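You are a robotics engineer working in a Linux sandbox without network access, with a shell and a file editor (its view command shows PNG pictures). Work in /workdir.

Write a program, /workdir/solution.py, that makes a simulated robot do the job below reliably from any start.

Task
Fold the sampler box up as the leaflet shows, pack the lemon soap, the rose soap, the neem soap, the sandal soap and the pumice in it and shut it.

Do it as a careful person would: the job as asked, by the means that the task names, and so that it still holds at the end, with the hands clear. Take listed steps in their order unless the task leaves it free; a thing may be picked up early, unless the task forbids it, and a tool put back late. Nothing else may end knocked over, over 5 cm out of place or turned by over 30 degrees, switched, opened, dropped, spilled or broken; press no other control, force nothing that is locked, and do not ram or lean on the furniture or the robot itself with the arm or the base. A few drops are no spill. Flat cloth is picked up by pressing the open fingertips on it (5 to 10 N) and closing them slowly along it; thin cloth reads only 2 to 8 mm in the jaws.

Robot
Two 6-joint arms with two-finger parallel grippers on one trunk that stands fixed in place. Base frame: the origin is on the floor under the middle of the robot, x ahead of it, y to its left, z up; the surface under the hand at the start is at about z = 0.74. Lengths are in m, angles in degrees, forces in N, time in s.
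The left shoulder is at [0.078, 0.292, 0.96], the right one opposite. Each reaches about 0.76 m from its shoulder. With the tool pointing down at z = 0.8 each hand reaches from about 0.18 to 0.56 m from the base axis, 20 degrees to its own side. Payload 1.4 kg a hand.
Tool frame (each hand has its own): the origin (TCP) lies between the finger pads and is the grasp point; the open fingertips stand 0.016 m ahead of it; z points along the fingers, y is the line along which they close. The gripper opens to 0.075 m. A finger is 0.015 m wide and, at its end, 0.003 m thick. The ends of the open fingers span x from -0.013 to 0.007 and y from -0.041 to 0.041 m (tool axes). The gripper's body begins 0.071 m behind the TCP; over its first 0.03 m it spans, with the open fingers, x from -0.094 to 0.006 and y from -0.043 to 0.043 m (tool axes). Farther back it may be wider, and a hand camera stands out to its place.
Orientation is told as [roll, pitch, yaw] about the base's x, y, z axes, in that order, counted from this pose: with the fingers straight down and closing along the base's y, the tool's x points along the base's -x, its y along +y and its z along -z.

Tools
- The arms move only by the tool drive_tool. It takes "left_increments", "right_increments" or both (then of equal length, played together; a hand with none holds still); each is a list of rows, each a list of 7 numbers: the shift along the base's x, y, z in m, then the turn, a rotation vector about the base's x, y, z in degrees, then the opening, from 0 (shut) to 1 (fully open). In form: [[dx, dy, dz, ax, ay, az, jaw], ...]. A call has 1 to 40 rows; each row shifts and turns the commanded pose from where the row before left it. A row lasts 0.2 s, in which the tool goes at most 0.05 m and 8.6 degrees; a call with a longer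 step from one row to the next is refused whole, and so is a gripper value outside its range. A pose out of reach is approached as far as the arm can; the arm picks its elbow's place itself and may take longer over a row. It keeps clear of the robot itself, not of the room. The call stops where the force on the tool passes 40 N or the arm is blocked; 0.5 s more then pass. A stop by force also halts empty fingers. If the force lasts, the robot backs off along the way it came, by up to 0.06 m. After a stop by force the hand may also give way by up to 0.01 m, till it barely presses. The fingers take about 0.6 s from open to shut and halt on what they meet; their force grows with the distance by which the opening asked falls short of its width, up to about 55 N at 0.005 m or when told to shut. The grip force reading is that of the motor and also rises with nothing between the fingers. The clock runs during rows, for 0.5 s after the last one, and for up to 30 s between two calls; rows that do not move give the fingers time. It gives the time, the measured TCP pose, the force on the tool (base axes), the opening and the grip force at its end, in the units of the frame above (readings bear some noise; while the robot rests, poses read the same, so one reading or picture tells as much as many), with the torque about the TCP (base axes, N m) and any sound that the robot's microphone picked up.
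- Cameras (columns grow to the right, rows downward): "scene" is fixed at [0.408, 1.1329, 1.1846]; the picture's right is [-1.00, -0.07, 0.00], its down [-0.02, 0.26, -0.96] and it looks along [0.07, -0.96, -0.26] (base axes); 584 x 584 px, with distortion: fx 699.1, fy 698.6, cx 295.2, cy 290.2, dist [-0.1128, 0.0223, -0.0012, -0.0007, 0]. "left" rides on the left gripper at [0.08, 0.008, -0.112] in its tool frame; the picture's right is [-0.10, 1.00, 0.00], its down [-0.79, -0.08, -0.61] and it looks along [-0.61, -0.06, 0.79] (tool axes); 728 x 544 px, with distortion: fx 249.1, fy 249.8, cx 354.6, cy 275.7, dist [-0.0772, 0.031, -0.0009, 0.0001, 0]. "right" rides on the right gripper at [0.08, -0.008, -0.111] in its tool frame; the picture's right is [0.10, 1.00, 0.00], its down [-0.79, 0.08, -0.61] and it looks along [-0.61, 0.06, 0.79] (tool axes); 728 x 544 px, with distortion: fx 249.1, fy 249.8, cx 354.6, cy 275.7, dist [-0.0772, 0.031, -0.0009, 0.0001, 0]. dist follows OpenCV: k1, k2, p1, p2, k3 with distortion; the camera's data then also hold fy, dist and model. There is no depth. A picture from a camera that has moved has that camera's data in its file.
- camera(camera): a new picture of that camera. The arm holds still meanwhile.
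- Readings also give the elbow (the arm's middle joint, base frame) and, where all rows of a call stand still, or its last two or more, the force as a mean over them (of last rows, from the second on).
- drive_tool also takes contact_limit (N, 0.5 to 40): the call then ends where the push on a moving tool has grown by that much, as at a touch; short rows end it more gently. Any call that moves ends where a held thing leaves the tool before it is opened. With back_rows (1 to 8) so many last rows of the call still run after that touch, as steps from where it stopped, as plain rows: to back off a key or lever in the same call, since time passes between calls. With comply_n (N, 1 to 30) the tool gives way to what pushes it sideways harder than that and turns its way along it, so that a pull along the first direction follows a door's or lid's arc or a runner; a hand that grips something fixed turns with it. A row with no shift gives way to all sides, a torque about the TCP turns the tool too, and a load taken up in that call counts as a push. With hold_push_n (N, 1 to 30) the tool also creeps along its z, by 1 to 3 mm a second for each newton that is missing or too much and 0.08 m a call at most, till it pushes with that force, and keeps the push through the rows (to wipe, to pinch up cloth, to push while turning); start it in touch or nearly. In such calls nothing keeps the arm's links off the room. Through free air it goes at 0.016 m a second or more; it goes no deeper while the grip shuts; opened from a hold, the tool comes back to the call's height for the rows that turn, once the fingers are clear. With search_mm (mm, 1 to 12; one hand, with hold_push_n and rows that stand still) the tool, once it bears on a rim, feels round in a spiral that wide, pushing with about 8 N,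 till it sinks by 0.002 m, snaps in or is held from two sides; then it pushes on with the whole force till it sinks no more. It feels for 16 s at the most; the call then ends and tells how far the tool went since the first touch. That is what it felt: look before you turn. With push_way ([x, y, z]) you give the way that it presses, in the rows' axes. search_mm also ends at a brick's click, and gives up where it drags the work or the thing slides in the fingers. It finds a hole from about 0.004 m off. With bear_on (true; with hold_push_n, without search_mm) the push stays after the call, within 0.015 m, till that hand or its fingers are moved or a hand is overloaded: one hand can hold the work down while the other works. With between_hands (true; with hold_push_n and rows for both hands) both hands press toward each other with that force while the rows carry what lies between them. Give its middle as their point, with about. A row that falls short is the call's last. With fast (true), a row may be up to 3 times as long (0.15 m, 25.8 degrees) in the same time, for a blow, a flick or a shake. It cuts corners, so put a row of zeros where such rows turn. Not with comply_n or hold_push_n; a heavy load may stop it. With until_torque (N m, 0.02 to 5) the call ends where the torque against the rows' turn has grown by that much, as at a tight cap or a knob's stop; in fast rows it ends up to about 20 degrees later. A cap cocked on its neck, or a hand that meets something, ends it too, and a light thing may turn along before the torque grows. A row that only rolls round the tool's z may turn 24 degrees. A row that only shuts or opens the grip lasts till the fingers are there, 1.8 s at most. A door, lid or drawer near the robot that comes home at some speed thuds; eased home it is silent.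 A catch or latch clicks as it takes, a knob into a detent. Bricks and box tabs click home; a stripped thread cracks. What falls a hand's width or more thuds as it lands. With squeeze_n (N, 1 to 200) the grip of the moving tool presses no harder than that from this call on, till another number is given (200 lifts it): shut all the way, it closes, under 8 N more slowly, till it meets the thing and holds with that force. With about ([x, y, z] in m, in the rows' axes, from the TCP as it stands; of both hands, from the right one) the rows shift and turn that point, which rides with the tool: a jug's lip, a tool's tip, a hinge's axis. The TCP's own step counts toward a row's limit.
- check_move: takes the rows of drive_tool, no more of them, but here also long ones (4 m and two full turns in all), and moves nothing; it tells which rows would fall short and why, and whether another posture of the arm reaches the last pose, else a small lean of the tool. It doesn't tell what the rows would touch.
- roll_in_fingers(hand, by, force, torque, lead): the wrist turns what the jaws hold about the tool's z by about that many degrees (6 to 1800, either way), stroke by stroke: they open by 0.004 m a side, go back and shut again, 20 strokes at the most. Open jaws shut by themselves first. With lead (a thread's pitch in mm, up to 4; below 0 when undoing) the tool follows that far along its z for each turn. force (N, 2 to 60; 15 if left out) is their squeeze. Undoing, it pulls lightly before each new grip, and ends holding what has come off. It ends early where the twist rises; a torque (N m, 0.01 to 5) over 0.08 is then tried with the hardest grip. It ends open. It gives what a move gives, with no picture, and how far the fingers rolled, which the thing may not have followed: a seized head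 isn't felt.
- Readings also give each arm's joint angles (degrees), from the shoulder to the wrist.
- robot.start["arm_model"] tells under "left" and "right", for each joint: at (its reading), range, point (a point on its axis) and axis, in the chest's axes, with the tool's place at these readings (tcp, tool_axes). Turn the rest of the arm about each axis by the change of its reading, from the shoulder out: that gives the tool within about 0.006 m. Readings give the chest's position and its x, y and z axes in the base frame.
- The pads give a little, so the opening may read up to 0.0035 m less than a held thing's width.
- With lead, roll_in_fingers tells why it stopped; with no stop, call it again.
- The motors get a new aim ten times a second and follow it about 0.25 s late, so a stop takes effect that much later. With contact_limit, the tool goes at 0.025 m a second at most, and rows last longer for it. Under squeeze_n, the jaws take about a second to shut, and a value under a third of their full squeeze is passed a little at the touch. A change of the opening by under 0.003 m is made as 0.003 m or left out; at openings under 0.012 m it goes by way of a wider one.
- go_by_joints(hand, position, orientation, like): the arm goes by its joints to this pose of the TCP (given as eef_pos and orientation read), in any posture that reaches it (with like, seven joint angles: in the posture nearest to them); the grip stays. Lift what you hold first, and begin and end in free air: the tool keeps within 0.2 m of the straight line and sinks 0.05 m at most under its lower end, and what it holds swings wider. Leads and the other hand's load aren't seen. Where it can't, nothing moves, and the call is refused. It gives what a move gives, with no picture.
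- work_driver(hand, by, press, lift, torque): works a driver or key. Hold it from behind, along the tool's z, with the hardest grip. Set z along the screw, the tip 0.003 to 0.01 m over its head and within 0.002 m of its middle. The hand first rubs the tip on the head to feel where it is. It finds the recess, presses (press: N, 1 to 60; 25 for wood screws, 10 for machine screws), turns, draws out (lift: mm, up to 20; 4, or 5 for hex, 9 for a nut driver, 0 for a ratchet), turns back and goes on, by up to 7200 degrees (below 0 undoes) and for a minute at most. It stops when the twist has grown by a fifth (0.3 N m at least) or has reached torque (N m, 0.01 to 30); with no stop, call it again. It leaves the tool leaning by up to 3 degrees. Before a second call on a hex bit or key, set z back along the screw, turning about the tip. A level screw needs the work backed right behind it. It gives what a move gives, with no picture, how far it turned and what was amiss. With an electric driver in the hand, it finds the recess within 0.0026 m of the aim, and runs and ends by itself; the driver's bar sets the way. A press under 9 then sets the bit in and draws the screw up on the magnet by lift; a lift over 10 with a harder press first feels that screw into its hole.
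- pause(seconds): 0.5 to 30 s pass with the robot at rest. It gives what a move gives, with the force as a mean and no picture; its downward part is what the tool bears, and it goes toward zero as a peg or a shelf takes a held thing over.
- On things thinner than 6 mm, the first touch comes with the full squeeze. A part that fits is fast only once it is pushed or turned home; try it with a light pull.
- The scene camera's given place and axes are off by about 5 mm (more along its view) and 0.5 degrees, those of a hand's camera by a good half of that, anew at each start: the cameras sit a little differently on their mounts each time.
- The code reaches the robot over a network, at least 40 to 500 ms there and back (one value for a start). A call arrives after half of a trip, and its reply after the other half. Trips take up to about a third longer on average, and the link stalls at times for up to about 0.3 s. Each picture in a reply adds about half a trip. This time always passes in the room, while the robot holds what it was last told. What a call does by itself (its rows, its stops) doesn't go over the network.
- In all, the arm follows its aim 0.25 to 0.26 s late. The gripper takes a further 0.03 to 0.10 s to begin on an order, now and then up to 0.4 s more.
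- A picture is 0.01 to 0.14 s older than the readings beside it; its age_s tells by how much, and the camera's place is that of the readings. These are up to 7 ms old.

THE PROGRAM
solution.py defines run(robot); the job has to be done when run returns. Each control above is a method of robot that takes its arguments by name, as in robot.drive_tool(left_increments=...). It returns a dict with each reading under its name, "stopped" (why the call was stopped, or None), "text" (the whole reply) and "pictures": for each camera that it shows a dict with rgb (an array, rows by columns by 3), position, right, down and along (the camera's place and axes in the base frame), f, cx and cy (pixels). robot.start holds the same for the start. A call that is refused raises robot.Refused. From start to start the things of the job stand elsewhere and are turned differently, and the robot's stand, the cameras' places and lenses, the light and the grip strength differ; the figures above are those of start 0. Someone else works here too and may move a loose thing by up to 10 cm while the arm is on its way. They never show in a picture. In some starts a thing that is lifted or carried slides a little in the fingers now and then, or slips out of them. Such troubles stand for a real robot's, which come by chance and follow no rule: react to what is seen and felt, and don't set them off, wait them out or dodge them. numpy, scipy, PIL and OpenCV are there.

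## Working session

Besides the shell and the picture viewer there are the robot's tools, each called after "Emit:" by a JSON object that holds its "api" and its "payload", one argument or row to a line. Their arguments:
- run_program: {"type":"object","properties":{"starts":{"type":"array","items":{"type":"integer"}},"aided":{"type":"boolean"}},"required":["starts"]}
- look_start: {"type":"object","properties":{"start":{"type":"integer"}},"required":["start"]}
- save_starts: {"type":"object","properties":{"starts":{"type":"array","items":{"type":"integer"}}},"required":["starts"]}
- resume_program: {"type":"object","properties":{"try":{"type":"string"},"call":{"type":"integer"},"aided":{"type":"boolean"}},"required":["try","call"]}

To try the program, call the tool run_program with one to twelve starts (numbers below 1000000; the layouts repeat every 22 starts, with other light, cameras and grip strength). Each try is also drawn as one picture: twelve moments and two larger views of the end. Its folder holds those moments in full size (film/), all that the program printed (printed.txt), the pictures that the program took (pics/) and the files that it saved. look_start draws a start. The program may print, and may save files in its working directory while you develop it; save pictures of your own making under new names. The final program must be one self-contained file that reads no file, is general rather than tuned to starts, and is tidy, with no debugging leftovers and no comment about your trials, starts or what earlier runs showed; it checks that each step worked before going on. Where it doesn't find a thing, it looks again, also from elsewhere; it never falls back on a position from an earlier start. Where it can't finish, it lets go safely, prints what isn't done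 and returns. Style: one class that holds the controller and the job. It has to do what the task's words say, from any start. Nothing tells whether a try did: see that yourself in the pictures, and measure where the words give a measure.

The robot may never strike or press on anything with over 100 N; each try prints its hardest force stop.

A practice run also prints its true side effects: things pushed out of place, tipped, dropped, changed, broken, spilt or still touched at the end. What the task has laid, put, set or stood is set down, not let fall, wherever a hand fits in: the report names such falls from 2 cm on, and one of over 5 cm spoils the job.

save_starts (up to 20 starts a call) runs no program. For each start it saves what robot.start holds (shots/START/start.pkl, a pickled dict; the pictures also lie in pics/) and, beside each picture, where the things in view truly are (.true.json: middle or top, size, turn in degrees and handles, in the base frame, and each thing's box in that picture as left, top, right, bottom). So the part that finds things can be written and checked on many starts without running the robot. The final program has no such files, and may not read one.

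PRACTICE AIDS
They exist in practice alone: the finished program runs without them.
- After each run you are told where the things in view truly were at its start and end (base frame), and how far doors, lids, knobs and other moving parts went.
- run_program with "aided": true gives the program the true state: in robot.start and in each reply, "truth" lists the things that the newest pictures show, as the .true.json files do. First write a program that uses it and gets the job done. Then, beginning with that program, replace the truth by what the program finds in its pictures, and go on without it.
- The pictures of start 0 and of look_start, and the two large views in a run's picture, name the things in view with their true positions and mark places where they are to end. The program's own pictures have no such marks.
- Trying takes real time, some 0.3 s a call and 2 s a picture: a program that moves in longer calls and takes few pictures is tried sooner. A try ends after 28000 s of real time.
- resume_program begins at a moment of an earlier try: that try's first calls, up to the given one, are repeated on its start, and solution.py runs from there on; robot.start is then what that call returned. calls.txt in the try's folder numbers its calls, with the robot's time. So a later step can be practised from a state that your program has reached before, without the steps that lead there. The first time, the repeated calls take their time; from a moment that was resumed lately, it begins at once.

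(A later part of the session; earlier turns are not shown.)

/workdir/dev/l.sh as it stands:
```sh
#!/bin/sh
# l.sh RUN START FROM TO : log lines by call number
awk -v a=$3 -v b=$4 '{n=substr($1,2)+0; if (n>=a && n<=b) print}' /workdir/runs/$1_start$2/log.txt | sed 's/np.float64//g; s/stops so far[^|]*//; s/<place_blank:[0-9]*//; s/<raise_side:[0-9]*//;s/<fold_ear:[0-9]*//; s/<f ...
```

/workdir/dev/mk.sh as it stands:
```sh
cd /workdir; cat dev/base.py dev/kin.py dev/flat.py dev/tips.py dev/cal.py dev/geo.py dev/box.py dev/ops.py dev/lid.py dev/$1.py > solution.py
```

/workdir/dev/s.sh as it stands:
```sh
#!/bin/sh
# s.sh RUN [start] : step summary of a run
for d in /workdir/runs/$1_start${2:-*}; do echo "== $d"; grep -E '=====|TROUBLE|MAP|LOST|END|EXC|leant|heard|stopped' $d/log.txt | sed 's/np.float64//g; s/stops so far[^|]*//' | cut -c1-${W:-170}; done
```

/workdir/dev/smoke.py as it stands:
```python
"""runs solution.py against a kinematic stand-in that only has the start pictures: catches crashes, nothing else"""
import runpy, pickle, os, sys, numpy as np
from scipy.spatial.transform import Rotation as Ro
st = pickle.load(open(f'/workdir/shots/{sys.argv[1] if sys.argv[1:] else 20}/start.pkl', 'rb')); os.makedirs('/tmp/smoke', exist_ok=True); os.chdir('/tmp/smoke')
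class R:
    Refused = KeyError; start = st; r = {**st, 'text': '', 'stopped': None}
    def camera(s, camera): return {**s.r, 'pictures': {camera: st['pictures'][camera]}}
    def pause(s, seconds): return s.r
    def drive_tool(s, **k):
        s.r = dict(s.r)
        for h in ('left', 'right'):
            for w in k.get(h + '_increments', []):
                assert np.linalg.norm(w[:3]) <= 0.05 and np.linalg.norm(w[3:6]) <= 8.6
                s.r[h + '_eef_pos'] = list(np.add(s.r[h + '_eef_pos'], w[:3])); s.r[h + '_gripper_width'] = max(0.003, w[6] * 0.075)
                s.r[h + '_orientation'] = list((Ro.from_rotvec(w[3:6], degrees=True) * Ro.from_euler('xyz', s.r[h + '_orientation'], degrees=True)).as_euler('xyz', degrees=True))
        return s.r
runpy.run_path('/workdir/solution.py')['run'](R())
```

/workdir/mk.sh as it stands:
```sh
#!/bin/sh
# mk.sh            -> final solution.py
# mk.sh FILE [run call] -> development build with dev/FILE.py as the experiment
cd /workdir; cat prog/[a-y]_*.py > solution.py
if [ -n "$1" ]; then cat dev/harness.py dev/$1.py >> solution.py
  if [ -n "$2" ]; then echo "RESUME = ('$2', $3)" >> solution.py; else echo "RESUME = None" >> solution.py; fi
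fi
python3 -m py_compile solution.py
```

```bash
cd /workdir
sh mk.sh x3 097_start9 144 && echo ok
```

```text
ok
```

Emit:
{"api": "resume_program", "payload": {
  "try": "097_start9",
  "call": 144,
  "aided": true
}}

```text
start 9: the program ran to its end; ended at 388 s after 41 calls; force stops 0; side effects: none; picture: runs/100_start9/film.png
truly, at the start (base frame, m): sampler box middle [0.461, 0.059, 0.741], turned -95.0 degrees; lemon soap middle [0.531, 0.232, 0.749], turned 36.0 degrees; sampler box inside top [0.463, 0.059, 0.743], turned -95.0 degrees; rose soap middle [0.309, -0.189, 0.749], turned 97.0 degrees; neem soap middle [0.312, 0.237, 0.749], turned 130.0 degrees; sandal soap middle [0.453, -0.141, 0.749], turned -3.0 degrees; pumice middle [0.403, 0.251, 0.749], turned 19.0 degrees; sampler box left front ear middle [0.38, 0.172, 0.741], turned to -0.0 degrees (shut 90.0, open 0.0); sampler box right front ear middle [0.362, -0.039, 0.741], turned to -0.0 degrees (shut 90.0, open 0.0); sampler box inner wall middle [0.317, 0.072, 0.741], turned to -0.0 degrees (shut 90.0, open 0.0); sampler box left side middle [0.471, 0.165, 0.741], turned to -0.0 degrees (shut 90.0, open 0.0); sampler box wall top middle [0.345, 0.069, 0.741], turned to -0.0 degrees (shut 90.0, open 0.0); sampler box front wall middle [0.372, 0.067, 0.741], turned to -0.0 degrees (shut 90.0, open 0.0); sampler box right side middle [0.452, -0.047, 0.741], turned to -0.0 degrees (shut 90.0, open 0.0); sampler box left back ear middle [0.559, 0.157, 0.741], turned to 0.0 degrees (shut 90.0, open 0.0); sampler box right back ear middle [0.541, -0.054, 0.741], turned to 0.0 degrees (shut 90.0, open 0.0)
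truly, at the end (base frame, m): sampler box middle [0.359, 0.035, 0.742], turned -90.0 degrees; lemon soap middle [0.531, 0.232, 0.749], turned 36.0 degrees; sampler box inside top [0.36, 0.035, 0.743], turned -90.0 degrees; rose soap middle [0.309, -0.189, 0.749], turned 97.0 degrees; neem soap middle [0.312, 0.237, 0.749], turned 130.0 degrees; sandal soap middle [0.453, -0.141, 0.749], turned -3.0 degrees; pumice middle [0.403, 0.251, 0.749], turned 19.0 degrees; sampler box right side middle [0.359, -0.046, 0.766], turned to 91.1 degrees (shut 90.0, open 0.0); sampler box right back ear middle [0.42, -0.018, 0.765], turned to 90.9 degrees (shut 90.0, open 0.0); sampler box right front ear middle [0.298, -0.016, 0.765], turned to 90.7 degrees (shut 90.0, open 0.0); sampler box left back ear middle [0.419, 0.089, 0.766], turned to 92.2 degrees (shut 90.0, open 0.0); sampler box left front ear middle [0.295, 0.087, 0.766], turned to 85.3 degrees (shut 90.0, open 0.0); sampler box left side middle [0.358, 0.117, 0.766], turned to 91.0 degrees (shut 90.0, open 0.0); sampler box back wall middle [0.448, 0.036, 0.742], turned to -0.0 degrees (shut 90.0, open 0.0); sampler box front wall middle [0.269, 0.035, 0.742], turned to -0.0 degrees (shut 90.0, open 0.0); sampler box wall top middle [0.242, 0.035, 0.742], turned to 0.2 degrees (shut 90.0, open 0.0)
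truly, parts that move: sampler box left front ear turns from 90 (shut) to 0 (open) degrees: -0 at the start, -32.6 to 146.6 on the way, 85.3 at the end; sampler box right front ear turns from 90 (shut) to 0 (open) degrees: -0 at the start, -32 to 154.2 on the way, 90.7 at the end; sampler box inner wall turns from 90 (shut) to 0 (open) degrees: -0 at the start, -0 to -0 on the way, -0 at the end; sampler box left side turns from 90 (shut) to 0 (open) degrees: -0 at the start, -0 to 92.1 on the way, 91 at the end; sampler box wall top turns from 90 (shut) to 0 (open) degrees: -0 at the start, -0 to 0.2 on the way, 0.2 at the end; sampler box front wall turns from 90 (shut) to 0 (open) degrees: -0 at the start, -0 to 0.2 on the way, -0 at the end; sampler box right side turns from 90 (shut) to 0 (open) degrees: -0 at the start, -0 to 92.1 on the way, 91.1 at the end; sampler box left back ear turns from 90 (shut) to 0 (open) degrees: 0 at the start, 0 to 92.3 on the way, 92.2 at the end
```

```bash
cd /workdir && W=170 X='park\|inspect:4\|approach:2\|hold' dev/l.sh 100 9 0 400 | head -40
```

```text
#152 approach:4 LOOK left ok 187/188 s3 0.1s [360,33,1 e-0,+4,+0.3] sl90 fl-32 bl92 sr92 fr-32~ br91
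#153 fold_ear:25 l@-70,117,37 w0.0 F0,1,0 [360,33,1] sl90 fl-32 br91 
#154 fold_ear:26 l@-60,77,38 w47.8 F-5,-1,6 [360,34,1] sl92 fl102 br91 
#155 fold_ear:27 l@-39,68,37 w28.8 F-2,1,-0 [360,34,1] sl92 fl136 bl92 br91 
#156 fold_ear:29 l@-38,71,38 w22.1 F-1,0,0 [359,33,1] sl91 fl147 bl92 br91 
#157 fold_ear:30 [359,33,1] sl91 fl147 bl92 br91 
#158 fold_ear:31 l@-59,56,37 w50.2 F0,0,-1 [359,33,1] sl91 fl99 br91 
#159 fold_ear:32 l@-58,56,81 w50.2 F1,-1,-2 [359,33,1] sl91 fl85 br91 
#164 inspect:5 LOOK left ok 289/313 s1 0.2s [360,33,1 e+2,+4,+0.8] sl91 fl85 bl92 sr92 fr-32 br91
#164 ===== fold a right ear [360,33,1 e+2,+4,+0.8] sl91 fl85 bl92 sr92 fr-32 br91
#173 approach:4 LOOK right ok 173/191 s4 0.1s [360,33,1 e+1,+2,+0.4] sl91 fl85~ bl92 sr92 fr-32 br91
#174 fold_ear:25 r@-67,-112,35 w0.0 F-0,0,0 [360,33,1] bl92 sr92 fr-32 
#175 fold_ear:26 r@-51,-78,33 w47.5 F-2,-1,-0 [359,34,1] bl92 sr92 fr131 br91 
#176 fold_ear:27 r@-35,-66,33 w27.8 F-1,0,2 [359,35,0] bl92 sr92 fr145 br91 
#177 fold_ear:29 r@-34,-69,32 w21.1 F1,0,-1 [359,35,0] bl92 sr92 fr154 br91 
#178 fold_ear:30 [359,35,0] bl92 sr92 fr154 br91 
#179 fold_ear:31 r@-55,-53,33 w50.4 F-0,-0,-1 [359,35,0] fl85 bl92 sr91 fr109 
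#180 fold_ear:32 r@-54,-53,76 w50.4 F-0,-0,-1 [359,35,0] fl85 bl92 sr91 fr91 
#185 inspect:5 LOOK right ok 290/309 s2 0.1s [359,35,0 e+2,+2,+0.4] sl91 fl85 bl92 sr91 fr91 br91
#185 END [359,35,0 e+2,+2,+0.4] sl91 fl85 bl92 sr91 fr91 br91
```

```bash
cd /workdir && sh mk.sh x2 && python3 dev/smoke.py 21 2>&1 | tail -3
```

```text
Trouble while trying to make room: the fingers missed the lemon soap
Trouble while trying to make room: the fingers missed the lemon soap
Not done: I could not make room, nor what comes after that.
```

Emit:
{"api": "run_program", "payload": {
  "starts": [21,27,23,25,10,12,16,17],
  "aided": true
}}

```text
start 21: the program ran to its end; ended at 963 s after 479 calls; force stops 1, the hardest at 40 N; side effects: none; picture: runs/101_start21/film.png
truly, at the start (base frame, m): sampler box middle [0.466, -0.124, 0.741], turned -121.0 degrees; lemon soap middle [0.419, 0.082, 0.749], turned 40.0 degrees; sampler box inside top [0.467, -0.125, 0.743], turned -121.0 degrees; rose soap middle [0.522, -0.41, 0.749], turned 44.0 degrees; neem soap middle [0.542, 0.071, 0.749], turned 70.0 degrees; sandal soap middle [0.424, -0.34, 0.749], turned -32.0 degrees; pumice middle [0.62, 0.054, 0.749], turned 37.0 degrees; sampler box right side middle [0.411, -0.215, 0.741], turned to -0.0 degrees (shut 90.0, open 0.0); sampler box right front ear middle [0.334, -0.168, 0.741], turned to -0.0 degrees (shut 90.0, open 0.0); sampler box inner wall middle [0.342, -0.049, 0.741], turned to -0.0 degrees (shut 90.0, open 0.0); sampler box right back ear middle [0.487, -0.261, 0.741], turned to 0.0 degrees (shut 90.0, open 0.0); sampler box left front ear middle [0.443, 0.014, 0.741], turned to -0.0 degrees (shut 90.0, open 0.0); sampler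 box wall top middle [0.366, -0.063, 0.741], turned to -0.0 degrees (shut 90.0, open 0.0); sampler box front wall middle [0.389, -0.078, 0.741], turned to -0.0 degrees (shut 90.0, open 0.0); sampler box back wall middle [0.542, -0.17, 0.741], turned to -0.0 degrees (shut 90.0, open 0.0); sampler box right lid wing middle [0.567, -0.297, 0.741], turned to 0.0 degrees (shut 90.0, open 0.0)
truly, at the end (base frame, m): sampler box left side middle [0.384, 0.043, 0.766], turned to 89.5 degrees (shut 90.0, open 0.0); sampler box left lid wing middle [0.389, 0.035, 0.771], turned to 100.2 degrees (shut 90.0, open 0.0); sampler box right side middle [0.392, -0.12, 0.766], turned to 91.3 degrees (shut 90.0, open 0.0); sampler box wall top middle [0.326, -0.042, 0.791], turned to 86.1 degrees (shut 90.0, open 0.0); sampler box left back ear middle [0.446, 0.018, 0.766], turned to 89.4 degrees (shut 90.0, open 0.0); sampler box front wall middle [0.323, -0.042, 0.766], turned to 89.4 degrees (shut 90.0, open 0.0); sampler box inner wall middle [0.33, -0.042, 0.767], turned to 93.1 degrees (shut 90.0, open 0.0); sampler box lid flap middle [0.334, -0.042, 0.767], turned to 85.8 degrees (shut 90.0, open 0.0); sampler box lid middle [0.395, -0.039, 0.789], turned to 93.9 degrees (shut 90.0, open 0.0); red tray middle [0.452, -0.58, 0.754], turned -90.0 degrees; sampler box back wall middle [0.453, -0.036, 0.766], turned to 87.6 degrees (shut 90.0, open 0.0); bristle head middle [0.615, -0.525, 0.758], turned -90.0 degrees; drain grid middle [0.685, -0.445, 0.748], turned -90.0 degrees
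truly, parts that move: sampler box right side turns from 90 (shut) to 0 (open) degrees: -0 at the start, -0 to 153 on the way, 91.3 at the end; sampler box right front ear turns from 90 (shut) to 0 (open) degrees: -0 at the start, -52.5 to 150.4 on the way, 89.6 at the end; sampler box inner wall turns from 90 (shut) to 0 (open) degrees: -0 at the start, -0 to 110.1 on the way, 93.1 at the end; sampler box right back ear turns from 90 (shut) to 0 (open) degrees: 0 at the start, -52.5 to 154.8 on the way, 89.5 at the end; sampler box left front ear turns from 90 (shut) to 0 (open) degrees: -0 at the start, -37.5 to 152 on the way, 89.6 at the end; sampler box wall top turns from 90 (shut) to 0 (open) degrees: -0 at the start, -0 to 97.8 on the way, 86.1 at the end; sampler box front wall turns from 90 (shut) to 0 (open) degrees: -0 at the start, -0 to 90.1 on the way, 89.4 at the end; sampler box back wall turns from 90 (shut) to 0 (open) degrees: -0 at the start, -0.8 to 90.5 on the way, 87.6 at the end
Trouble while trying to fold a left ear in: stopped in row 4 (right hand): the force on the tool passed its limit at 40 N (the readings are from after the stop); the commanded pose is now the measured one

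start 27: the program ran to its end; ended at 931 s after 474 calls; force stops 0; side effects: none; picture: runs/101_start27/film.png
truly, at the start (base frame, m): sampler box middle [0.314, -0.044, 0.741], turned -85.0 degrees; lemon soap middle [0.5, 0.256, 0.749], turned -23.0 degrees; sampler box inside top [0.315, -0.044, 0.743], turned -85.0 degrees; rose soap middle [0.33, -0.234, 0.749], turned -56.0 degrees; neem soap middle [0.275, 0.207, 0.749], turned -58.0 degrees; sandal soap middle [0.569, -0.26, 0.749], turned -25.0 degrees; pumice middle [0.38, 0.165, 0.749], turned -73.0 degrees; sampler box left back ear middle [0.393, 0.069, 0.741], turned to 0.0 degrees (shut 90.0, open 0.0); sampler box left side middle [0.305, 0.061, 0.741], turned to -0.0 degrees (shut 90.0, open 0.0); sampler box left lid wing middle [0.481, 0.065, 0.741], turned to 0.0 degrees (shut 90.0, open 0.0); sampler box front wall middle [0.225, -0.052, 0.741], turned to -0.0 degrees (shut 90.0, open 0.0); sampler box right front ear middle [0.232, -0.158, 0.741], turned to -0.0 degrees (shut 90.0, open 0.0); sampler box left front ear middle [0.215, 0.054, 0.741], turned to -0.0 degrees (shut 90.0, open 0.0); sampler box wall top middle [0.197, -0.054, 0.741], turned to -0.0 degrees (shut 90.0, open 0.0); sampler box right side middle [0.322, -0.15, 0.741], turned to -0.0 degrees (shut 90.0, open 0.0); sampler box inner wall middle [0.169, -0.056, 0.741], turned to -0.0 degrees (shut 90.0, open 0.0)
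truly, at the end (base frame, m): sampler box middle [0.327, -0.048, 0.741], turned -82.0 degrees; red tray middle [0.302, -0.48, 0.754], turned -90.0 degrees; bristle head middle [0.465, -0.425, 0.758], turned -90.0 degrees; sampler box left side middle [0.316, 0.033, 0.766], turned to 89.2 degrees (shut 90.0, open 0.0); sampler box right side middle [0.339, -0.128, 0.766], turned to 90.4 degrees (shut 90.0, open 0.0); sampler box left lid wing middle [0.321, 0.026, 0.773], turned to 101.9 degrees (shut 90.0, open 0.0); sampler box right lid wing middle [0.342, -0.12, 0.773], turned to 100.1 degrees (shut 90.0, open 0.0); sampler box left back ear middle [0.381, 0.015, 0.766], turned to 89.5 degrees (shut 90.0, open 0.0); drain grid middle [0.535, -0.345, 0.748], turned -90.0 degrees; sampler box wall top middle [0.266, -0.056, 0.791], turned to 85.0 degrees (shut 90.0, open 0.0); sampler box lid flap middle [0.275, -0.055, 0.77], turned to 87.0 degrees (shut 90.0, open 0.0); sampler box front wall middle [0.263, -0.057, 0.766], turned to 89.4 degrees (shut 90.0, open 0.0); sampler box inner wall middle [0.27, -0.056, 0.767], turned to 94.2 degrees (shut 90.0, open 0.0); sampler box lid middle [0.334, -0.047, 0.79], turned to 92.6 degrees (shut 90.0, open 0.0); soap chamber middle [0.555, -0.44, 0.759], turned -90.0 degrees; sampler box back wall middle [0.392, -0.039, 0.766], turned to 87.5 degrees (shut 90.0, open 0.0)
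truly, parts that move: sampler box left back ear turns from 90 (shut) to 0 (open) degrees: 0 at the start, -57.6 to 153.8 on the way, 89.5 at the end; sampler box left side turns from 90 (shut) to 0 (open) degrees: -0 at the start, -0 to 155.4 on the way, 89.2 at the end; sampler box left lid wing turns from 90 (shut) to 0 (open) degrees: 0 at the start, -0.1 to 172 on the way, 101.9 at the end; sampler box front wall turns from 90 (shut) to 0 (open) degrees: -0 at the start, -0 to 90.5 on the way, 89.4 at the end; sampler box right front ear turns from 90 (shut) to 0 (open) degrees: -0 at the start, -60.8 to 151.1 on the way, 89.6 at the end; sampler box left front ear turns from 90 (shut) to 0 (open) degrees: -0 at the start, -61.2 to 151.4 on the way, 89.6 at the end; sampler box wall top turns from 90 (shut) to 0 (open) degrees: -0 at the start, -0.9 to 97.9 on the way, 85 at the end; sampler box right side turns from 90 (shut) to 0 (open) degrees: -0 at the start, -0 to 155.3 on the way, 90.4 at the end

start 23: the program ran to its end; ended at 782 s after 428 calls; force stops 0; side effects: none; picture: runs/101_start23/film.png
truly, at the start (base frame, m): sampler box middle [0.415, -0.055, 0.741], turned -78.0 degrees; lemon soap middle [0.317, 0.212, 0.749], turned 87.0 degrees; sampler box inside top [0.417, -0.055, 0.743], turned -78.0 degrees; rose soap middle [0.315, -0.247, 0.749], turned 68.0 degrees; neem soap middle [0.5, 0.223, 0.749], turned -72.0 degrees; sandal soap middle [0.311, -0.318, 0.749], turned 17.0 degrees; pumice middle [0.428, 0.207, 0.749], turned -22.0 degrees; sampler box right front ear middle [0.348, -0.177, 0.741], turned to -0.0 degrees (shut 90.0, open 0.0); sampler box right side middle [0.436, -0.159, 0.741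], turned to -0.0 degrees (shut 90.0, open 0.0); sampler box front wall middle [0.328, -0.073, 0.741], turned to -0.0 degrees (shut 90.0, open 0.0); sampler box wall top middle [0.3, -0.078, 0.741], turned to -0.0 degrees (shut 90.0, open 0.0); sampler box inner wall middle [0.273, -0.084, 0.741], turned to -0.0 degrees (shut 90.0, open 0.0); sampler box right back ear middle [0.523, -0.141, 0.741], turned to 0.0 degrees (shut 90.0, open 0.0); sampler box back wall middle [0.503, -0.037, 0.741], turned to -0.0 degrees (shut 90.0, open 0.0); sampler box left front ear middle [0.305, 0.031, 0.741], turned to -0.0 degrees (shut 90.0, open 0.0); sampler box left side middle [0.394, 0.049, 0.741], turned to -0.0 degrees (shut 90.0, open 0.0)
truly, at the end (base frame, m): red tray middle [0.352, -0.48, 0.754], turned -90.0 degrees; sampler box right side middle [0.371, -0.137, 0.766], turned to 90.7 degrees (shut 90.0, open 0.0); sampler box right lid wing middle [0.375, -0.129, 0.775], turned to 100.4 degrees (shut 90.0, open 0.0); sampler box left side middle [0.38, 0.026, 0.766], turned to 90.4 degrees (shut 90.0, open 0.0); sampler box left lid wing middle [0.383, 0.018, 0.775], turned to 100.4 degrees (shut 90.0, open 0.0); bristle head middle [0.515, -0.425, 0.758], turned -90.0 degrees; sampler box wall top middle [0.314, -0.052, 0.791], turned to 80.2 degrees (shut 90.0, open 0.0); sampler box lid flap middle [0.322, -0.053, 0.775], turned to 88.9 degrees (shut 90.0, open 0.0); sampler box front wall middle [0.311, -0.052, 0.766], turned to 89.5 degrees (shut 90.0, open 0.0); sampler box inner wall middle [0.318, -0.053, 0.767], turned to 98.9 degrees (shut 90.0, open 0.0); sampler box lid middle [0.383, -0.056, 0.793], turned to 90.5 degrees (shut 90.0, open 0.0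); drip dish middle [0.525, -0.53, 0.756], turned -90.0 degrees; drain grid middle [0.585, -0.345, 0.748], turned -90.0 degrees; sampler box back wall middle [0.441, -0.059, 0.766], turned to 87.3 degrees (shut 90.0, open 0.0); soap chamber middle [0.605, -0.44, 0.759], turned -90.0 degrees
truly, parts that move: sampler box right front ear turns from 90 (shut) to 0 (open) degrees: -0 at the start, -64 to 154.6 on the way, 89.6 at the end; sampler box right side turns from 90 (shut) to 0 (open) degrees: -0 at the start, -0 to 156.3 on the way, 90.7 at the end; sampler box front wall turns from 90 (shut) to 0 (open) degrees: -0 at the start, -0 to 90.1 on the way, 89.5 at the end; sampler box wall top turns from 90 (shut) to 0 (open) degrees: -0 at the start, -0 to 97.6 on the way, 80.2 at the end; sampler box inner wall turns from 90 (shut) to 0 (open) degrees: -0 at the start, -0 to 110.8 on the way, 98.9 at the end; sampler box right back ear turns from 90 (shut) to 0 (open) degrees: 0 at the start, -59.4 to 152.8 on the way, 89.5 at the end; sampler box back wall turns from 90 (shut) to 0 (open) degrees: -0 at the start, -0.8 to 90.5 on the way, 87.3 at the end; sampler box left front ear turns from 90 (shut) to 0 (open) degrees: -0 at the start, -60.8 to 150.6 on the way, 89.6 at the end
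Trouble while trying to pack the soaps and the pumice: the fingers missed the rose soap

start 25: the program ran to its end; ended at 641 s after 321 calls; force stops 0; side effects: none; picture: runs/101_start25/film.png
truly, at the start (base frame, m): sampler box middle [0.401, -0.044, 0.741], turned -90.0 degrees; lemon soap middle [0.463, 0.152, 0.749], turned -16.0 degrees; sampler box inside top [0.403, -0.044, 0.743], turned -90.0 degrees; rose soap middle [0.42, -0.282, 0.749], turned 156.0 degrees; neem soap middle [0.366, 0.163, 0.749], turned -94.0 degrees; sandal soap middle [0.687, -0.238, 0.749], turned 126.0 degrees; pumice middle [0.628, 0.173, 0.749], turned -98.0 degrees; sampler box left front ear middle [0.31, 0.061, 0.741], turned to -0.0 degrees (shut 90.0, open 0.0); sampler box left side middle [0.401, 0.062, 0.741], turned to -0.0 degrees (shut 90.0, open 0.0); sampler box front wall middle [0.312, -0.045, 0.741], turned to -0.0 degrees (shut 90.0, open 0.0); sampler box wall top middle [0.284, -0.045, 0.741], turned to -0.0 degrees (shut 90.0, open 0.0); sampler box inner wall middle [0.257, -0.045, 0.741], turned to -0.0 degrees (shut 90.0, open 0.0); sampler box left back ear middle [0.489, 0.062, 0.741], turned to 0.0 degrees (shut 90.0, open 0.0); red tray middle [0.402, -0.53, 0.754], turned -90.0 degrees; sampler box back wall middle [0.49, -0.044, 0.741], turned to -0.0 degrees (shut 90.0, open 0.0); sampler box left lid wing middle [0.577, 0.052, 0.741], turned to 0.0 degrees (shut 90.0, open 0.0)
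truly, at the end (base frame, m): sampler box middle [0.403, -0.048, 0.742], turned -92.0 degrees; lemon soap middle [0.463, 0.152, 0.749], turned -16.0 degrees; sampler box inside top [0.405, -0.048, 0.743], turned -92.0 degrees; rose soap middle [0.42, -0.282, 0.749], turned 156.0 degrees; neem soap middle [0.366, 0.163, 0.749], turned -94.0 degrees; sandal soap middle [0.6, -0.279, 0.749], turned 126.0 degrees; pumice middle [0.628, 0.173, 0.749], turned -98.0 degrees; red tray middle [0.402, -0.53, 0.754], turned -90.0 degrees; sampler box left front ear middle [0.343, 0.008, 0.768], turned to 90.0 degrees (shut 90.0, open 0.0); sampler box left side middle [0.405, 0.035, 0.766], turned to 85.1 degrees (shut 90.0, open 0.0); sampler box right side middle [0.4, -0.129, 0.766], turned to 91.9 degrees (shut 90.0, open 0.0); sampler box right front ear middle [0.341, -0.098, 0.765], turned to 90.9 degrees (shut 90.0, open 0.0); sampler box inner wall middle [0.304, -0.045, 0.781], turned to 28.7 degrees (shut 90.0, open 0.0); sampler box wall top middle [0.291, -0.045, 0.757], turned to 77.6 degrees (shut 90.0, open 0.0); sampler box front wall middle [0.314, -0.045, 0.748], turned to 14.6 degrees (shut 90.0, open 0.0); sampler box left back ear middle [0.465, 0.006, 0.768], turned to 92.5 degrees (shut 90.0, open 0.0)
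truly, parts that move: sampler box left front ear turns from 90 (shut) to 0 (open) degrees: -0 at the start, -47.6 to 152.7 on the way, 90 at the end; sampler box left side turns from 90 (shut) to 0 (open) degrees: -0 at the start, -0 to 151.6 on the way, 85.1 at the end; sampler box front wall turns from 90 (shut) to 0 (open) degrees: -0 at the start, -0.1 to 90.3 on the way, 14.6 at the end; sampler box wall top turns from 90 (shut) to 0 (open) degrees: -0 at the start, -0.4 to 144 on the way, 77.6 at the end; sampler box inner wall turns from 90 (shut) to 0 (open) degrees: -0 at the start, -7 to 85.5 on the way, 28.7 at the end; sampler box left back ear turns from 90 (shut) to 0 (open) degrees: 0 at the start, -47.5 to 157.4 on the way, 92.5 at the end; sampler box back wall turns from 90 (shut) to 0 (open) degrees: -0 at the start, -0.9 to 2.9 on the way, -0 at the end; sampler box left lid wing turns from 90 (shut) to 0 (open) degrees: 0 at the start, 0 to 0.2 on the way, 0.2 at the end
Trouble while trying to lock the front wall: the inner wall has not come down
Trouble while trying to lock the front wall: the inner wall has not come down
Trouble while trying to lock the front wall: the inner wall has not come down
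Trouble while trying to lock the front wall: the inner wall has not come down
Not done: I could not lock the front wall, nor what comes after that.

start 10: the program ran to its end; ended at 821 s after 421 calls; force stops 0; side effects: none; picture: runs/101_start10/film.png
truly, at the start (base frame, m): sampler box middle [0.379, 0.016, 0.741], turned -103.0 degrees; lemon soap middle [0.287, 0.25, 0.749], turned 61.0 degrees; sampler box inside top [0.381, 0.015, 0.743], turned -103.0 degrees; rose soap middle [0.273, -0.173, 0.749], turned -158.0 degrees; neem soap middle [0.361, 0.209, 0.749], turned -17.0 degrees; sandal soap middle [0.453, -0.177, 0.749], turned 165.0 degrees; pumice middle [0.465, 0.211, 0.749], turned -132.0 degrees; sampler box right side middle [0.356, -0.088, 0.741], turned to -0.0 degrees (shut 90.0, open 0.0); sampler box right front ear middle [0.268, -0.068, 0.741], turned to -0.0 degrees (shut 90.0, open 0.0); sampler box left front ear middle [0.314, 0.139, 0.741], turned to -0.0 degrees (shut 90.0, open 0.0); sampler box left side middle [0.402, 0.119, 0.741], turned to -0.0 degrees (shut 90.0, open 0.0); sampler box right back ear middle [0.442, -0.107, 0.741], turned to 0.0 degrees (shut 90.0, open 0.0); sampler box front wall middle [0.292, 0.035, 0.741], turned to -0.0 degrees (shut 90.0, open 0.0); sampler box wall top middle [0.265, 0.041, 0.741], turned to -0.0 degrees (shut 90.0, open 0.0); sampler box inner wall middle [0.238, 0.047, 0.741], turned to -0.0 degrees (shut 90.0, open 0.0); sampler box back wall middle [0.466, -0.004, 0.741], turned to -0.0 degrees (shut 90.0, open 0.0)
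truly, at the end (base frame, m): sampler box middle [0.364, 0.023, 0.741], turned -91.0 degrees; rose soap middle [0.392, -0.02, 0.752], turned -1.0 degrees; neem soap middle [0.389, 0.022, 0.752], turned -1.0 degrees; sandal soap middle [0.341, 0.054, 0.752], turned 88.0 degrees; pumice middle [0.339, -0.008, 0.752], turned -91.0 degrees; red tray middle [0.352, -0.43, 0.754], turned -90.0 degrees; sampler box right side middle [0.363, -0.059, 0.766], turned to 90.0 degrees (shut 90.0, open 0.0); sampler box left side middle [0.366, 0.104, 0.766], turned to 90.2 degrees (shut 90.0, open 0.0); sampler box left lid wing middle [0.371, 0.096, 0.77], turned to 102.3 degrees (shut 90.0, open 0.0); bristle head middle [0.515, -0.375, 0.758], turned -90.0 degrees; sampler box left back ear middle [0.427, 0.075, 0.766], turned to 89.5 degrees (shut 90.0, open 0.0); sampler box wall top middle [0.303, 0.024, 0.791], turned to 86.4 degrees (shut 90.0, open 0.0); sampler box front wall middle [0.3, 0.024, 0.766], turned to 89.4 degrees (shut 90.0, open 0.0); sampler box inner wall middle [0.307, 0.024, 0.767], turned to 92.7 degrees (shut 90.0, open 0.0); sampler box lid flap middle [0.311, 0.024, 0.766], turned to 85.0 degrees (shut 90.0, open 0.0); sampler box lid middle [0.371, 0.022, 0.788], turned to 94.6 degrees (shut 90.0, open 0.0)
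truly, parts that move: sampler box right side turns from 90 (shut) to 0 (open) degrees: -0 at the start, -0 to 155 on the way, 90 at the end; sampler box right front ear turns from 90 (shut) to 0 (open) degrees: -0 at the start, -59.6 to 151.5 on the way, 89.6 at the end; sampler box left front ear turns from 90 (shut) to 0 (open) degrees: -0 at the start, -62.7 to 150.2 on the way, 89.6 at the end; sampler box left side turns from 90 (shut) to 0 (open) degrees: -0 at the start, -0 to 155.9 on the way, 90.2 at the end; sampler box right back ear turns from 90 (shut) to 0 (open) degrees: 0 at the start, -57.3 to 153.7 on the way, 89.4 at the end; sampler box front wall turns from 90 (shut) to 0 (open) degrees: -0 at the start, -0 to 90.5 on the way, 89.4 at the end; sampler box wall top turns from 90 (shut) to 0 (open) degrees: -0 at the start, -0 to 97.5 on the way, 86.4 at the end; sampler box inner wall turns from 90 (shut) to 0 (open) degrees: -0 at the start, -0 to 110.8 on the way, 92.7 at the end

start 12: the program ran to its end; ended at 904 s after 419 calls; force stops 0; side effects: none; picture: runs/101_start12/film.png
truly, at the start (base frame, m): sampler box middle [0.403, -0.018, 0.741], turned -102.0 degrees; lemon soap middle [0.341, 0.193, 0.749], turned 100.0 degrees; sampler box inside top [0.405, -0.018, 0.743], turned -102.0 degrees; rose soap middle [0.663, -0.262, 0.749], turned 171.0 degrees; neem soap middle [0.545, 0.215, 0.749], turned 34.0 degrees; sandal soap middle [0.393, -0.246, 0.749], turned 97.0 degrees; pumice middle [0.464, 0.2, 0.749], turned -48.0 degrees; red tray middle [0.402, -0.48, 0.754], turned -90.0 degrees; bristle head middle [0.565, -0.425, 0.758], turned -90.0 degrees; drip dish middle [0.575, -0.53, 0.756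], turned -90.0 degrees; sampler box right front ear middle [0.293, -0.103, 0.741], turned to -0.0 degrees (shut 90.0, open 0.0); sampler box left front ear middle [0.336, 0.105, 0.741], turned to -0.0 degrees (shut 90.0, open 0.0); sampler box right side middle [0.382, -0.121, 0.741], turned to -0.0 degrees (shut 90.0, open 0.0)
truly, at the end (base frame, m): red tray middle [0.402, -0.48, 0.754], turned -90.0 degrees; sampler box right side middle [0.355, -0.126, 0.766], turned to 90.9 degrees (shut 90.0, open 0.0); sampler box left side middle [0.354, 0.037, 0.766], turned to 90.3 degrees (shut 90.0, open 0.0); sampler box right lid wing middle [0.359, -0.118, 0.772], turned to 100.9 degrees (shut 90.0, open 0.0); sampler box left lid wing middle [0.358, 0.029, 0.772], turned to 100.8 degrees (shut 90.0, open 0.0); sampler box wall top middle [0.293, -0.045, 0.791], turned to 82.5 degrees (shut 90.0, open 0.0); sampler box lid flap middle [0.301, -0.045, 0.77], turned to 86.8 degrees (shut 90.0, open 0.0); sampler box front wall middle [0.289, -0.045, 0.766], turned to 89.5 degrees (shut 90.0, open 0.0); sampler box inner wall middle [0.297, -0.045, 0.767], turned to 96.6 degrees (shut 90.0, open 0.0); sampler box lid middle [0.361, -0.044, 0.79], turned to 92.9 degrees (shut 90.0, open 0.0); bristle head middle [0.565, -0.425, 0.758], turned -90.0 degrees; sampler box back wall middle [0.42, -0.044, 0.766], turned to 87.5 degrees (shut 90.0, open 0.0); drip dish middle [0.575, -0.53, 0.756], turned -90.0 degrees; drain grid middle [0.635, -0.345, 0.748], turned -90.0 degrees; soap chamber middle [0.655, -0.44, 0.759], turned -90.0 degrees
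truly, parts that move: sampler box right front ear turns from 90 (shut) to 0 (open) degrees: -0 at the start, -58.7 to 155 on the way, 89.6 at the end; sampler box left front ear turns from 90 (shut) to 0 (open) degrees: -0 at the start, -57.9 to 153.3 on the way, 89.6 at the end; sampler box right side turns from 90 (shut) to 0 (open) degrees: -0 at the start, -0 to 154.7 on the way, 90.9 at the end; sampler box left side turns from 90 (shut) to 0 (open) degrees: -0 at the start, -0 to 154.5 on the way, 90.3 at the end; sampler box inner wall turns from 90 (shut) to 0 (open) degrees: -0 at the start, -0 to 109.7 on the way, 96.6 at the end; sampler box wall top turns from 90 (shut) to 0 (open) degrees: -0 at the start, -0 to 97.8 on the way, 82.5 at the end; sampler box front wall turns from 90 (shut) to 0 (open) degrees: -0 at the start, -0 to 90.5 on the way, 89.5 at the end; sampler box left back ear turns from 90 (shut) to 0 (open) degrees: 0 at the start, -57.8 to 155.5 on the way, 89.5 at the end

start 16: the program ran to its end; ended at 925 s after 519 calls; force stops 0; side effects: none; picture: runs/101_start16/film.png
truly, at the start (base frame, m): sampler box middle [0.447, -0.135, 0.741], turned -77.0 degrees; lemon soap middle [0.535, 0.078, 0.749], turned -174.0 degrees; sampler box inside top [0.449, -0.134, 0.743], turned -77.0 degrees; rose soap middle [0.383, -0.357, 0.749], turned -8.0 degrees; neem soap middle [0.418, 0.091, 0.749], turned -72.0 degrees; sandal soap middle [0.592, -0.308, 0.749], turned -141.0 degrees; pumice middle [0.297, 0.046, 0.749], turned 86.0 degrees; sampler box inner wall middle [0.306, -0.168, 0.741], turned to -0.0 degrees (shut 90.0, open 0.0); sampler box wall top middle [0.333, -0.161, 0.741], turned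 to -0.0 degrees (shut 90.0, open 0.0); sampler box front wall middle [0.36, -0.155, 0.741], turned to -0.0 degrees (shut 90.0, open 0.0); sampler box right front ear middle [0.383, -0.259, 0.741], turned to -0.0 degrees (shut 90.0, open 0.0); sampler box left front ear middle [0.335, -0.052, 0.741], turned to -0.0 degrees (shut 90.0, open 0.0); sampler box right side middle [0.471, -0.238, 0.741], turned to -0.0 degrees (shut 90.0, open 0.0); sampler box left side middle [0.423, -0.031, 0.741], turned to -0.0 degrees (shut 90.0, open 0.0); sampler box left back ear middle [0.509, -0.011, 0.741], turned to 0.0 degrees (shut 90.0, open 0.0); sampler box back wall middle [0.534, -0.114, 0.741], turned to -0.0 degrees (shut 90.0, open 0.0)
truly, at the end (base frame, m): sampler box left side middle [0.323, 0.008, 0.766], turned to 90.1 degrees (shut 90.0, open 0.0); sampler box right side middle [0.336, -0.154, 0.766], turned to 90.7 degrees (shut 90.0, open 0.0); sampler box left lid wing middle [0.328, 0.0, 0.773], turned to 102.1 degrees (shut 90.0, open 0.0); sampler box right lid wing middle [0.339, -0.146, 0.773], turned to 102.0 degrees (shut 90.0, open 0.0); red tray middle [0.352, -0.58, 0.754], turned -90.0 degrees; sampler box left back ear middle [0.387, -0.015, 0.766], turned to 89.4 degrees (shut 90.0, open 0.0); sampler box wall top middle [0.268, -0.078, 0.791], turned to 80.6 degrees (shut 90.0, open 0.0); bristle head middle [0.515, -0.525, 0.758], turned -90.0 degrees; sampler box lid flap middle [0.277, -0.077, 0.771], turned to 87.3 degrees (shut 90.0, open 0.0); sampler box lid middle [0.337, -0.073, 0.791], turned to 92.3 degrees (shut 90.0, open 0.0); sampler box inner wall middle [0.272, -0.077, 0.767], turned to 98.5 degrees (shut 90.0, open 0.0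); sampler box front wall middle [0.265, -0.078, 0.766], turned to 89.5 degrees (shut 90.0, open 0.0); sampler box back wall middle [0.395, -0.068, 0.766], turned to 87.4 degrees (shut 90.0, open 0.0); drain grid middle [0.585, -0.445, 0.748], turned -90.0 degrees; drip dish middle [0.525, -0.63, 0.756], turned -90.0 degrees; soap chamber middle [0.605, -0.54, 0.759], turned -90.0 degrees
truly, parts that move: sampler box inner wall turns from 90 (shut) to 0 (open) degrees: -0 at the start, -0 to 111 on the way, 98.5 at the end; sampler box wall top turns from 90 (shut) to 0 (open) degrees: -0 at the start, -0 to 97.6 on the way, 80.6 at the end; sampler box front wall turns from 90 (shut) to 0 (open) degrees: -0 at the start, -0 to 90.1 on the way, 89.5 at the end; sampler box right front ear turns from 90 (shut) to 0 (open) degrees: -0 at the start, -63.1 to 156.9 on the way, 89.6 at the end; sampler box left front ear turns from 90 (shut) to 0 (open) degrees: -0 at the start, -59.3 to 153.7 on the way, 89.6 at the end; sampler box right side turns from 90 (shut) to 0 (open) degrees: -0 at the start, -0 to 156 on the way, 90.7 at the end; sampler box left side turns from 90 (shut) to 0 (open) degrees: -0 at the start, -0 to 154.9 on the way, 90.1 at the end; sampler box left back ear turns from 90 (shut) to 0 (open) degrees: 0 at the start, -58.6 to 156.4 on the way, 89.4 at the end
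Trouble while trying to make room: stopped in row 2 (left hand): the held thing left the tool; the commanded pose is now the measured one

start 17: the program ran to its end; ended at 802 s after 442 calls; force stops 0; side effects: none; picture: runs/101_start17/film.png
truly, at the start (base frame, m): sampler box middle [0.432, 0.033, 0.741], turned -107.0 degrees; lemon soap middle [0.433, 0.296, 0.749], turned 15.0 degrees; sampler box inside top [0.434, 0.033, 0.743], turned -107.0 degrees; rose soap middle [0.403, -0.143, 0.749], turned 98.0 degrees; neem soap middle [0.347, 0.272, 0.749], turned 120.0 degrees; sandal soap middle [0.543, -0.215, 0.749], turned -87.0 degrees; pumice middle [0.63, 0.264, 0.749], turned -3.0 degrees; sampler box left front ear middle [0.378, 0.162, 0.741], turned to -0.0 degrees (shut 90.0, open 0.0); sampler box left side middle [0.464, 0.135, 0.741], turned to -0.0 degrees (shut 90.0, open 0.0); sampler box right front ear middle [0.314, -0.04, 0.741], turned to -0.0 degrees (shut 90.0, open 0.0); sampler box right side middle [0.401, -0.068, 0.741], turned to -0.0 degrees (shut 90.0, open 0.0); sampler box inner wall middle [0.294, 0.077, 0.741], turned to 0.0 degrees (shut 90.0, open 0.0); sampler box wall top middle [0.321, 0.069, 0.741], turned to -0.0 degrees (shut 90.0, open 0.0); sampler box front wall middle [0.347, 0.06, 0.741], turned to -0.0 degrees (shut 90.0, open 0.0); sampler box left back ear middle [0.549, 0.108, 0.741], turned to 0.0 degrees (shut 90.0, open 0.0); sampler box right back ear middle [0.485, -0.094, 0.741], turned to 0.0 degrees (shut 90.0, open 0.0)
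truly, at the end (base frame, m): sampler box middle [0.357, 0.052, 0.741], turned -97.0 degrees; rose soap middle [0.376, 0.006, 0.752], turned -7.0 degrees; sandal soap middle [0.386, 0.048, 0.752], turned -7.0 degrees; pumice middle [0.333, 0.025, 0.752], turned -98.0 degrees; sampler box right side middle [0.346, -0.029, 0.766], turned to 89.9 degrees (shut 90.0, open 0.0); sampler box right lid wing middle [0.351, -0.022, 0.772], turned to 99.4 degrees (shut 90.0, open 0.0); sampler box left side middle [0.367, 0.133, 0.766], turned to 90.4 degrees (shut 90.0, open 0.0); sampler box left lid wing middle [0.37, 0.125, 0.773], turned to 100.2 degrees (shut 90.0, open 0.0); red tray middle [0.402, -0.43, 0.754], turned -90.0 degrees; sampler box right back ear middle [0.411, -0.009, 0.766], turned to 89.4 degrees (shut 90.0, open 0.0); sampler box wall top middle [0.296, 0.06, 0.791], turned to 80.8 degrees (shut 90.0, open 0.0); sampler box left back ear middle [0.424, 0.098, 0.766], turned to 89.5 degrees (shut 90.0, open 0.0); sampler box front wall middle [0.292, 0.06, 0.766], turned to 89.5 degrees (shut 90.0, open 0.0); sampler box lid flap middle [0.304, 0.059, 0.77], turned to 87.1 degrees (shut 90.0, open 0.0); sampler box inner wall middle [0.299, 0.059, 0.767], turned to 98.2 degrees (shut 90.0, open 0.0); sampler box lid middle [0.364, 0.051, 0.79], turned to 92.6 degrees (shut 90.0, open 0.0)
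truly, parts that move: sampler box left front ear turns from 90 (shut) to 0 (open) degrees: -0 at the start, -53.8 to 150.9 on the way, 89.6 at the end; sampler box left side turns from 90 (shut) to 0 (open) degrees: -0 at the start, -0 to 153.2 on the way, 90.4 at the end; sampler box right front ear turns from 90 (shut) to 0 (open) degrees: -0 at the start, -54.6 to 150.9 on the way, 89.6 at the end; sampler box right side turns from 90 (shut) to 0 (open) degrees: -0 at the start, -0 to 153.5 on the way, 89.9 at the end; sampler box inner wall turns from 90 (shut) to 0 (open) degrees: 0 at the start, 0 to 110.9 on the way, 98.2 at the end; sampler box wall top turns from 90 (shut) to 0 (open) degrees: -0 at the start, -0 to 97.2 on the way, 80.8 at the end; sampler box front wall turns from 90 (shut) to 0 (open) degrees: -0 at the start, -0.1 to 90 on the way, 89.5 at the end; sampler box left back ear turns from 90 (shut) to 0 (open) degrees: 0 at the start, -53.7 to 155.9 on the way, 89.5 at the end
```

```bash
cd /workdir && W=150 dev/s.sh 101 25 | tail -22
```

```text
== /workdir/runs/101_start25
#0 t0 ===== find the box [401,-44,0 e-1,+44,+0.0]
#27 t34 MAP near 257 left 243 y -55.0 [(364.0996161072401), 398, 378] [] 5
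#27 t34 ===== make room [401,-44,0 e-6,-2,+0.3]
#34 t49 ===== fold the left side up [401,-44,0 e-5,-3,+0.4]
#69 t137 ===== fold the right side up [381,-51,1 e-6,-3,-0.4] sl89 fl-23 bl-23
#100 t213 ===== fold a left ear in [372,-54,0 e-5,-2,+0.5] sl89 fl-23 bl-23 sr92 fr-33 br-31
#120 t254 ===== fold a right ear in [372,-54,0 e-5,-1,+0.3] sl90 fl-23 bl93 sr92 fr-33 br-31
#141 t300 ===== fold a left ear in [372,-54,0 e-6,-2,+0.4] sl90 fl-23 bl93 sr91 fr-33 br93
#161 t341 ===== fold a right ear in [371,-57,2 e-4,+0,+0.0] sl90 fl90 bl93 sr91 fr-33 br93
#181 t384 ===== crease the front wall [370,-52,0 e-5,-3,-0.5] sl90 fl90 bl93 sr89 fr91 br93
#195 t412 ===== lock the front wall [403,-51,0 e-3,+0,-0.1] F20 sl90 fl89 bl93 sr92(95) fr90 br85
#214 t451 TROUBLE RuntimeError('the inner wall has not come down')
#229 t477 ===== lock the front wall [409,-48,-3 e-4,-1,+0.4] F51 T56(45?) I42(35?) sl90 fl89 bl93 sr92 fr90 br77(86)
#246 t507 TROUBLE RuntimeError('the inner wall has not come down')
#261 t533 ===== lock the front wall [411,-55,-4 e-4,-0,+0.5] F17 T73(61) I22(36) sl89 fl85 bl93 sr92 fr90 br77(86)
#278 t563 TROUBLE RuntimeError('the inner wall has not come down')
#292 t588 ===== lock the front wall [403,-49,-2 e-4,-1,+0.1] F16 T77(74) I26(31) sl86(90) fl90(83) bl92 sr91(94) fr91 br76(86)
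#309 t618 TROUBLE RuntimeError('the inner wall has not come down')
#321 t641 END [403,-48,-2 e-4,-0,+0.3] F15 T78(69) I29(38) sl85 fl90 bl92 sr92 fr91 br75~(86)
```

```bash
cd /workdir && for s in 21 27 23 10 12 16 17; do echo "-- $s"; grep -c "=====" runs/101_start$s/log.txt; grep "=====" runs/101_start$s/log.txt | sed 's/.*===== //; s/ \[.*//' | uniq -c | awk '$1>1' | tr '\n' ';'; echo; grep "TROUBLE\|END\|leant" runs/101_start$s/log.txt | cut -c1-200; done
```

```text
-- 21
20
      3 make room;      2 fold a left ear in;      5 pack the soaps and the pumice;
#140 t298 TROUBLE RuntimeError('stopped in row 4 (right hand): the force on the tool passed its limit at 40 N (the readings are from after the stop); the commanded pose is now the measured one')
#479 t962 END [388,-39,3 e+4,-4,-0.5] B88~ L94(89) P86(54) wl100 wr101
-- 27
18
      2 fold the lid;      6 pack the soaps and the pumice;
#474 t931 END [327,-48,8 e-4,+2,-0.4] B88~ L93~(88) P87(51) wl102 wr100
-- 23
18
      7 pack the soaps and the pumice;
#318 t622 TROUBLE RuntimeError('the fingers missed the rose soap')
#428 t782 END [376,-56,-3 e-13,-2,-0.4] B87~ L90~ P89(56) wl100 wr100
-- 10
16
      5 pack the soaps and the pumice;
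#421 t821 END [364,23,-1 e-4,+2,+0.4] B88~ L95~(89) P85~(55) wl102 wr100
-- 12
17
      6 pack the soaps and the pumice;
#419 t904 END [354,-44,0 e+2,+1,-0.2] B88~ L93(89) P87(56) wl101 wr101
-- 16
21
      4 make room;      2 fold the lid;      5 pack the soaps and the pumice;
#56 t76 TROUBLE RuntimeError('stopped in row 2 (left hand): the held thing left the tool; the commanded pose is now the measured one')
#519 t925 END [330,-73,4 e+4,+4,-0.4] B87~ L92 P87(50) wl102 wr102
-- 17
18
      7 pack the soaps and the pumice;
#442 t802 END [357,52,-7 e-1,+5,+0.1] B88~ L93(89) P87(50) wl100 wr99
```

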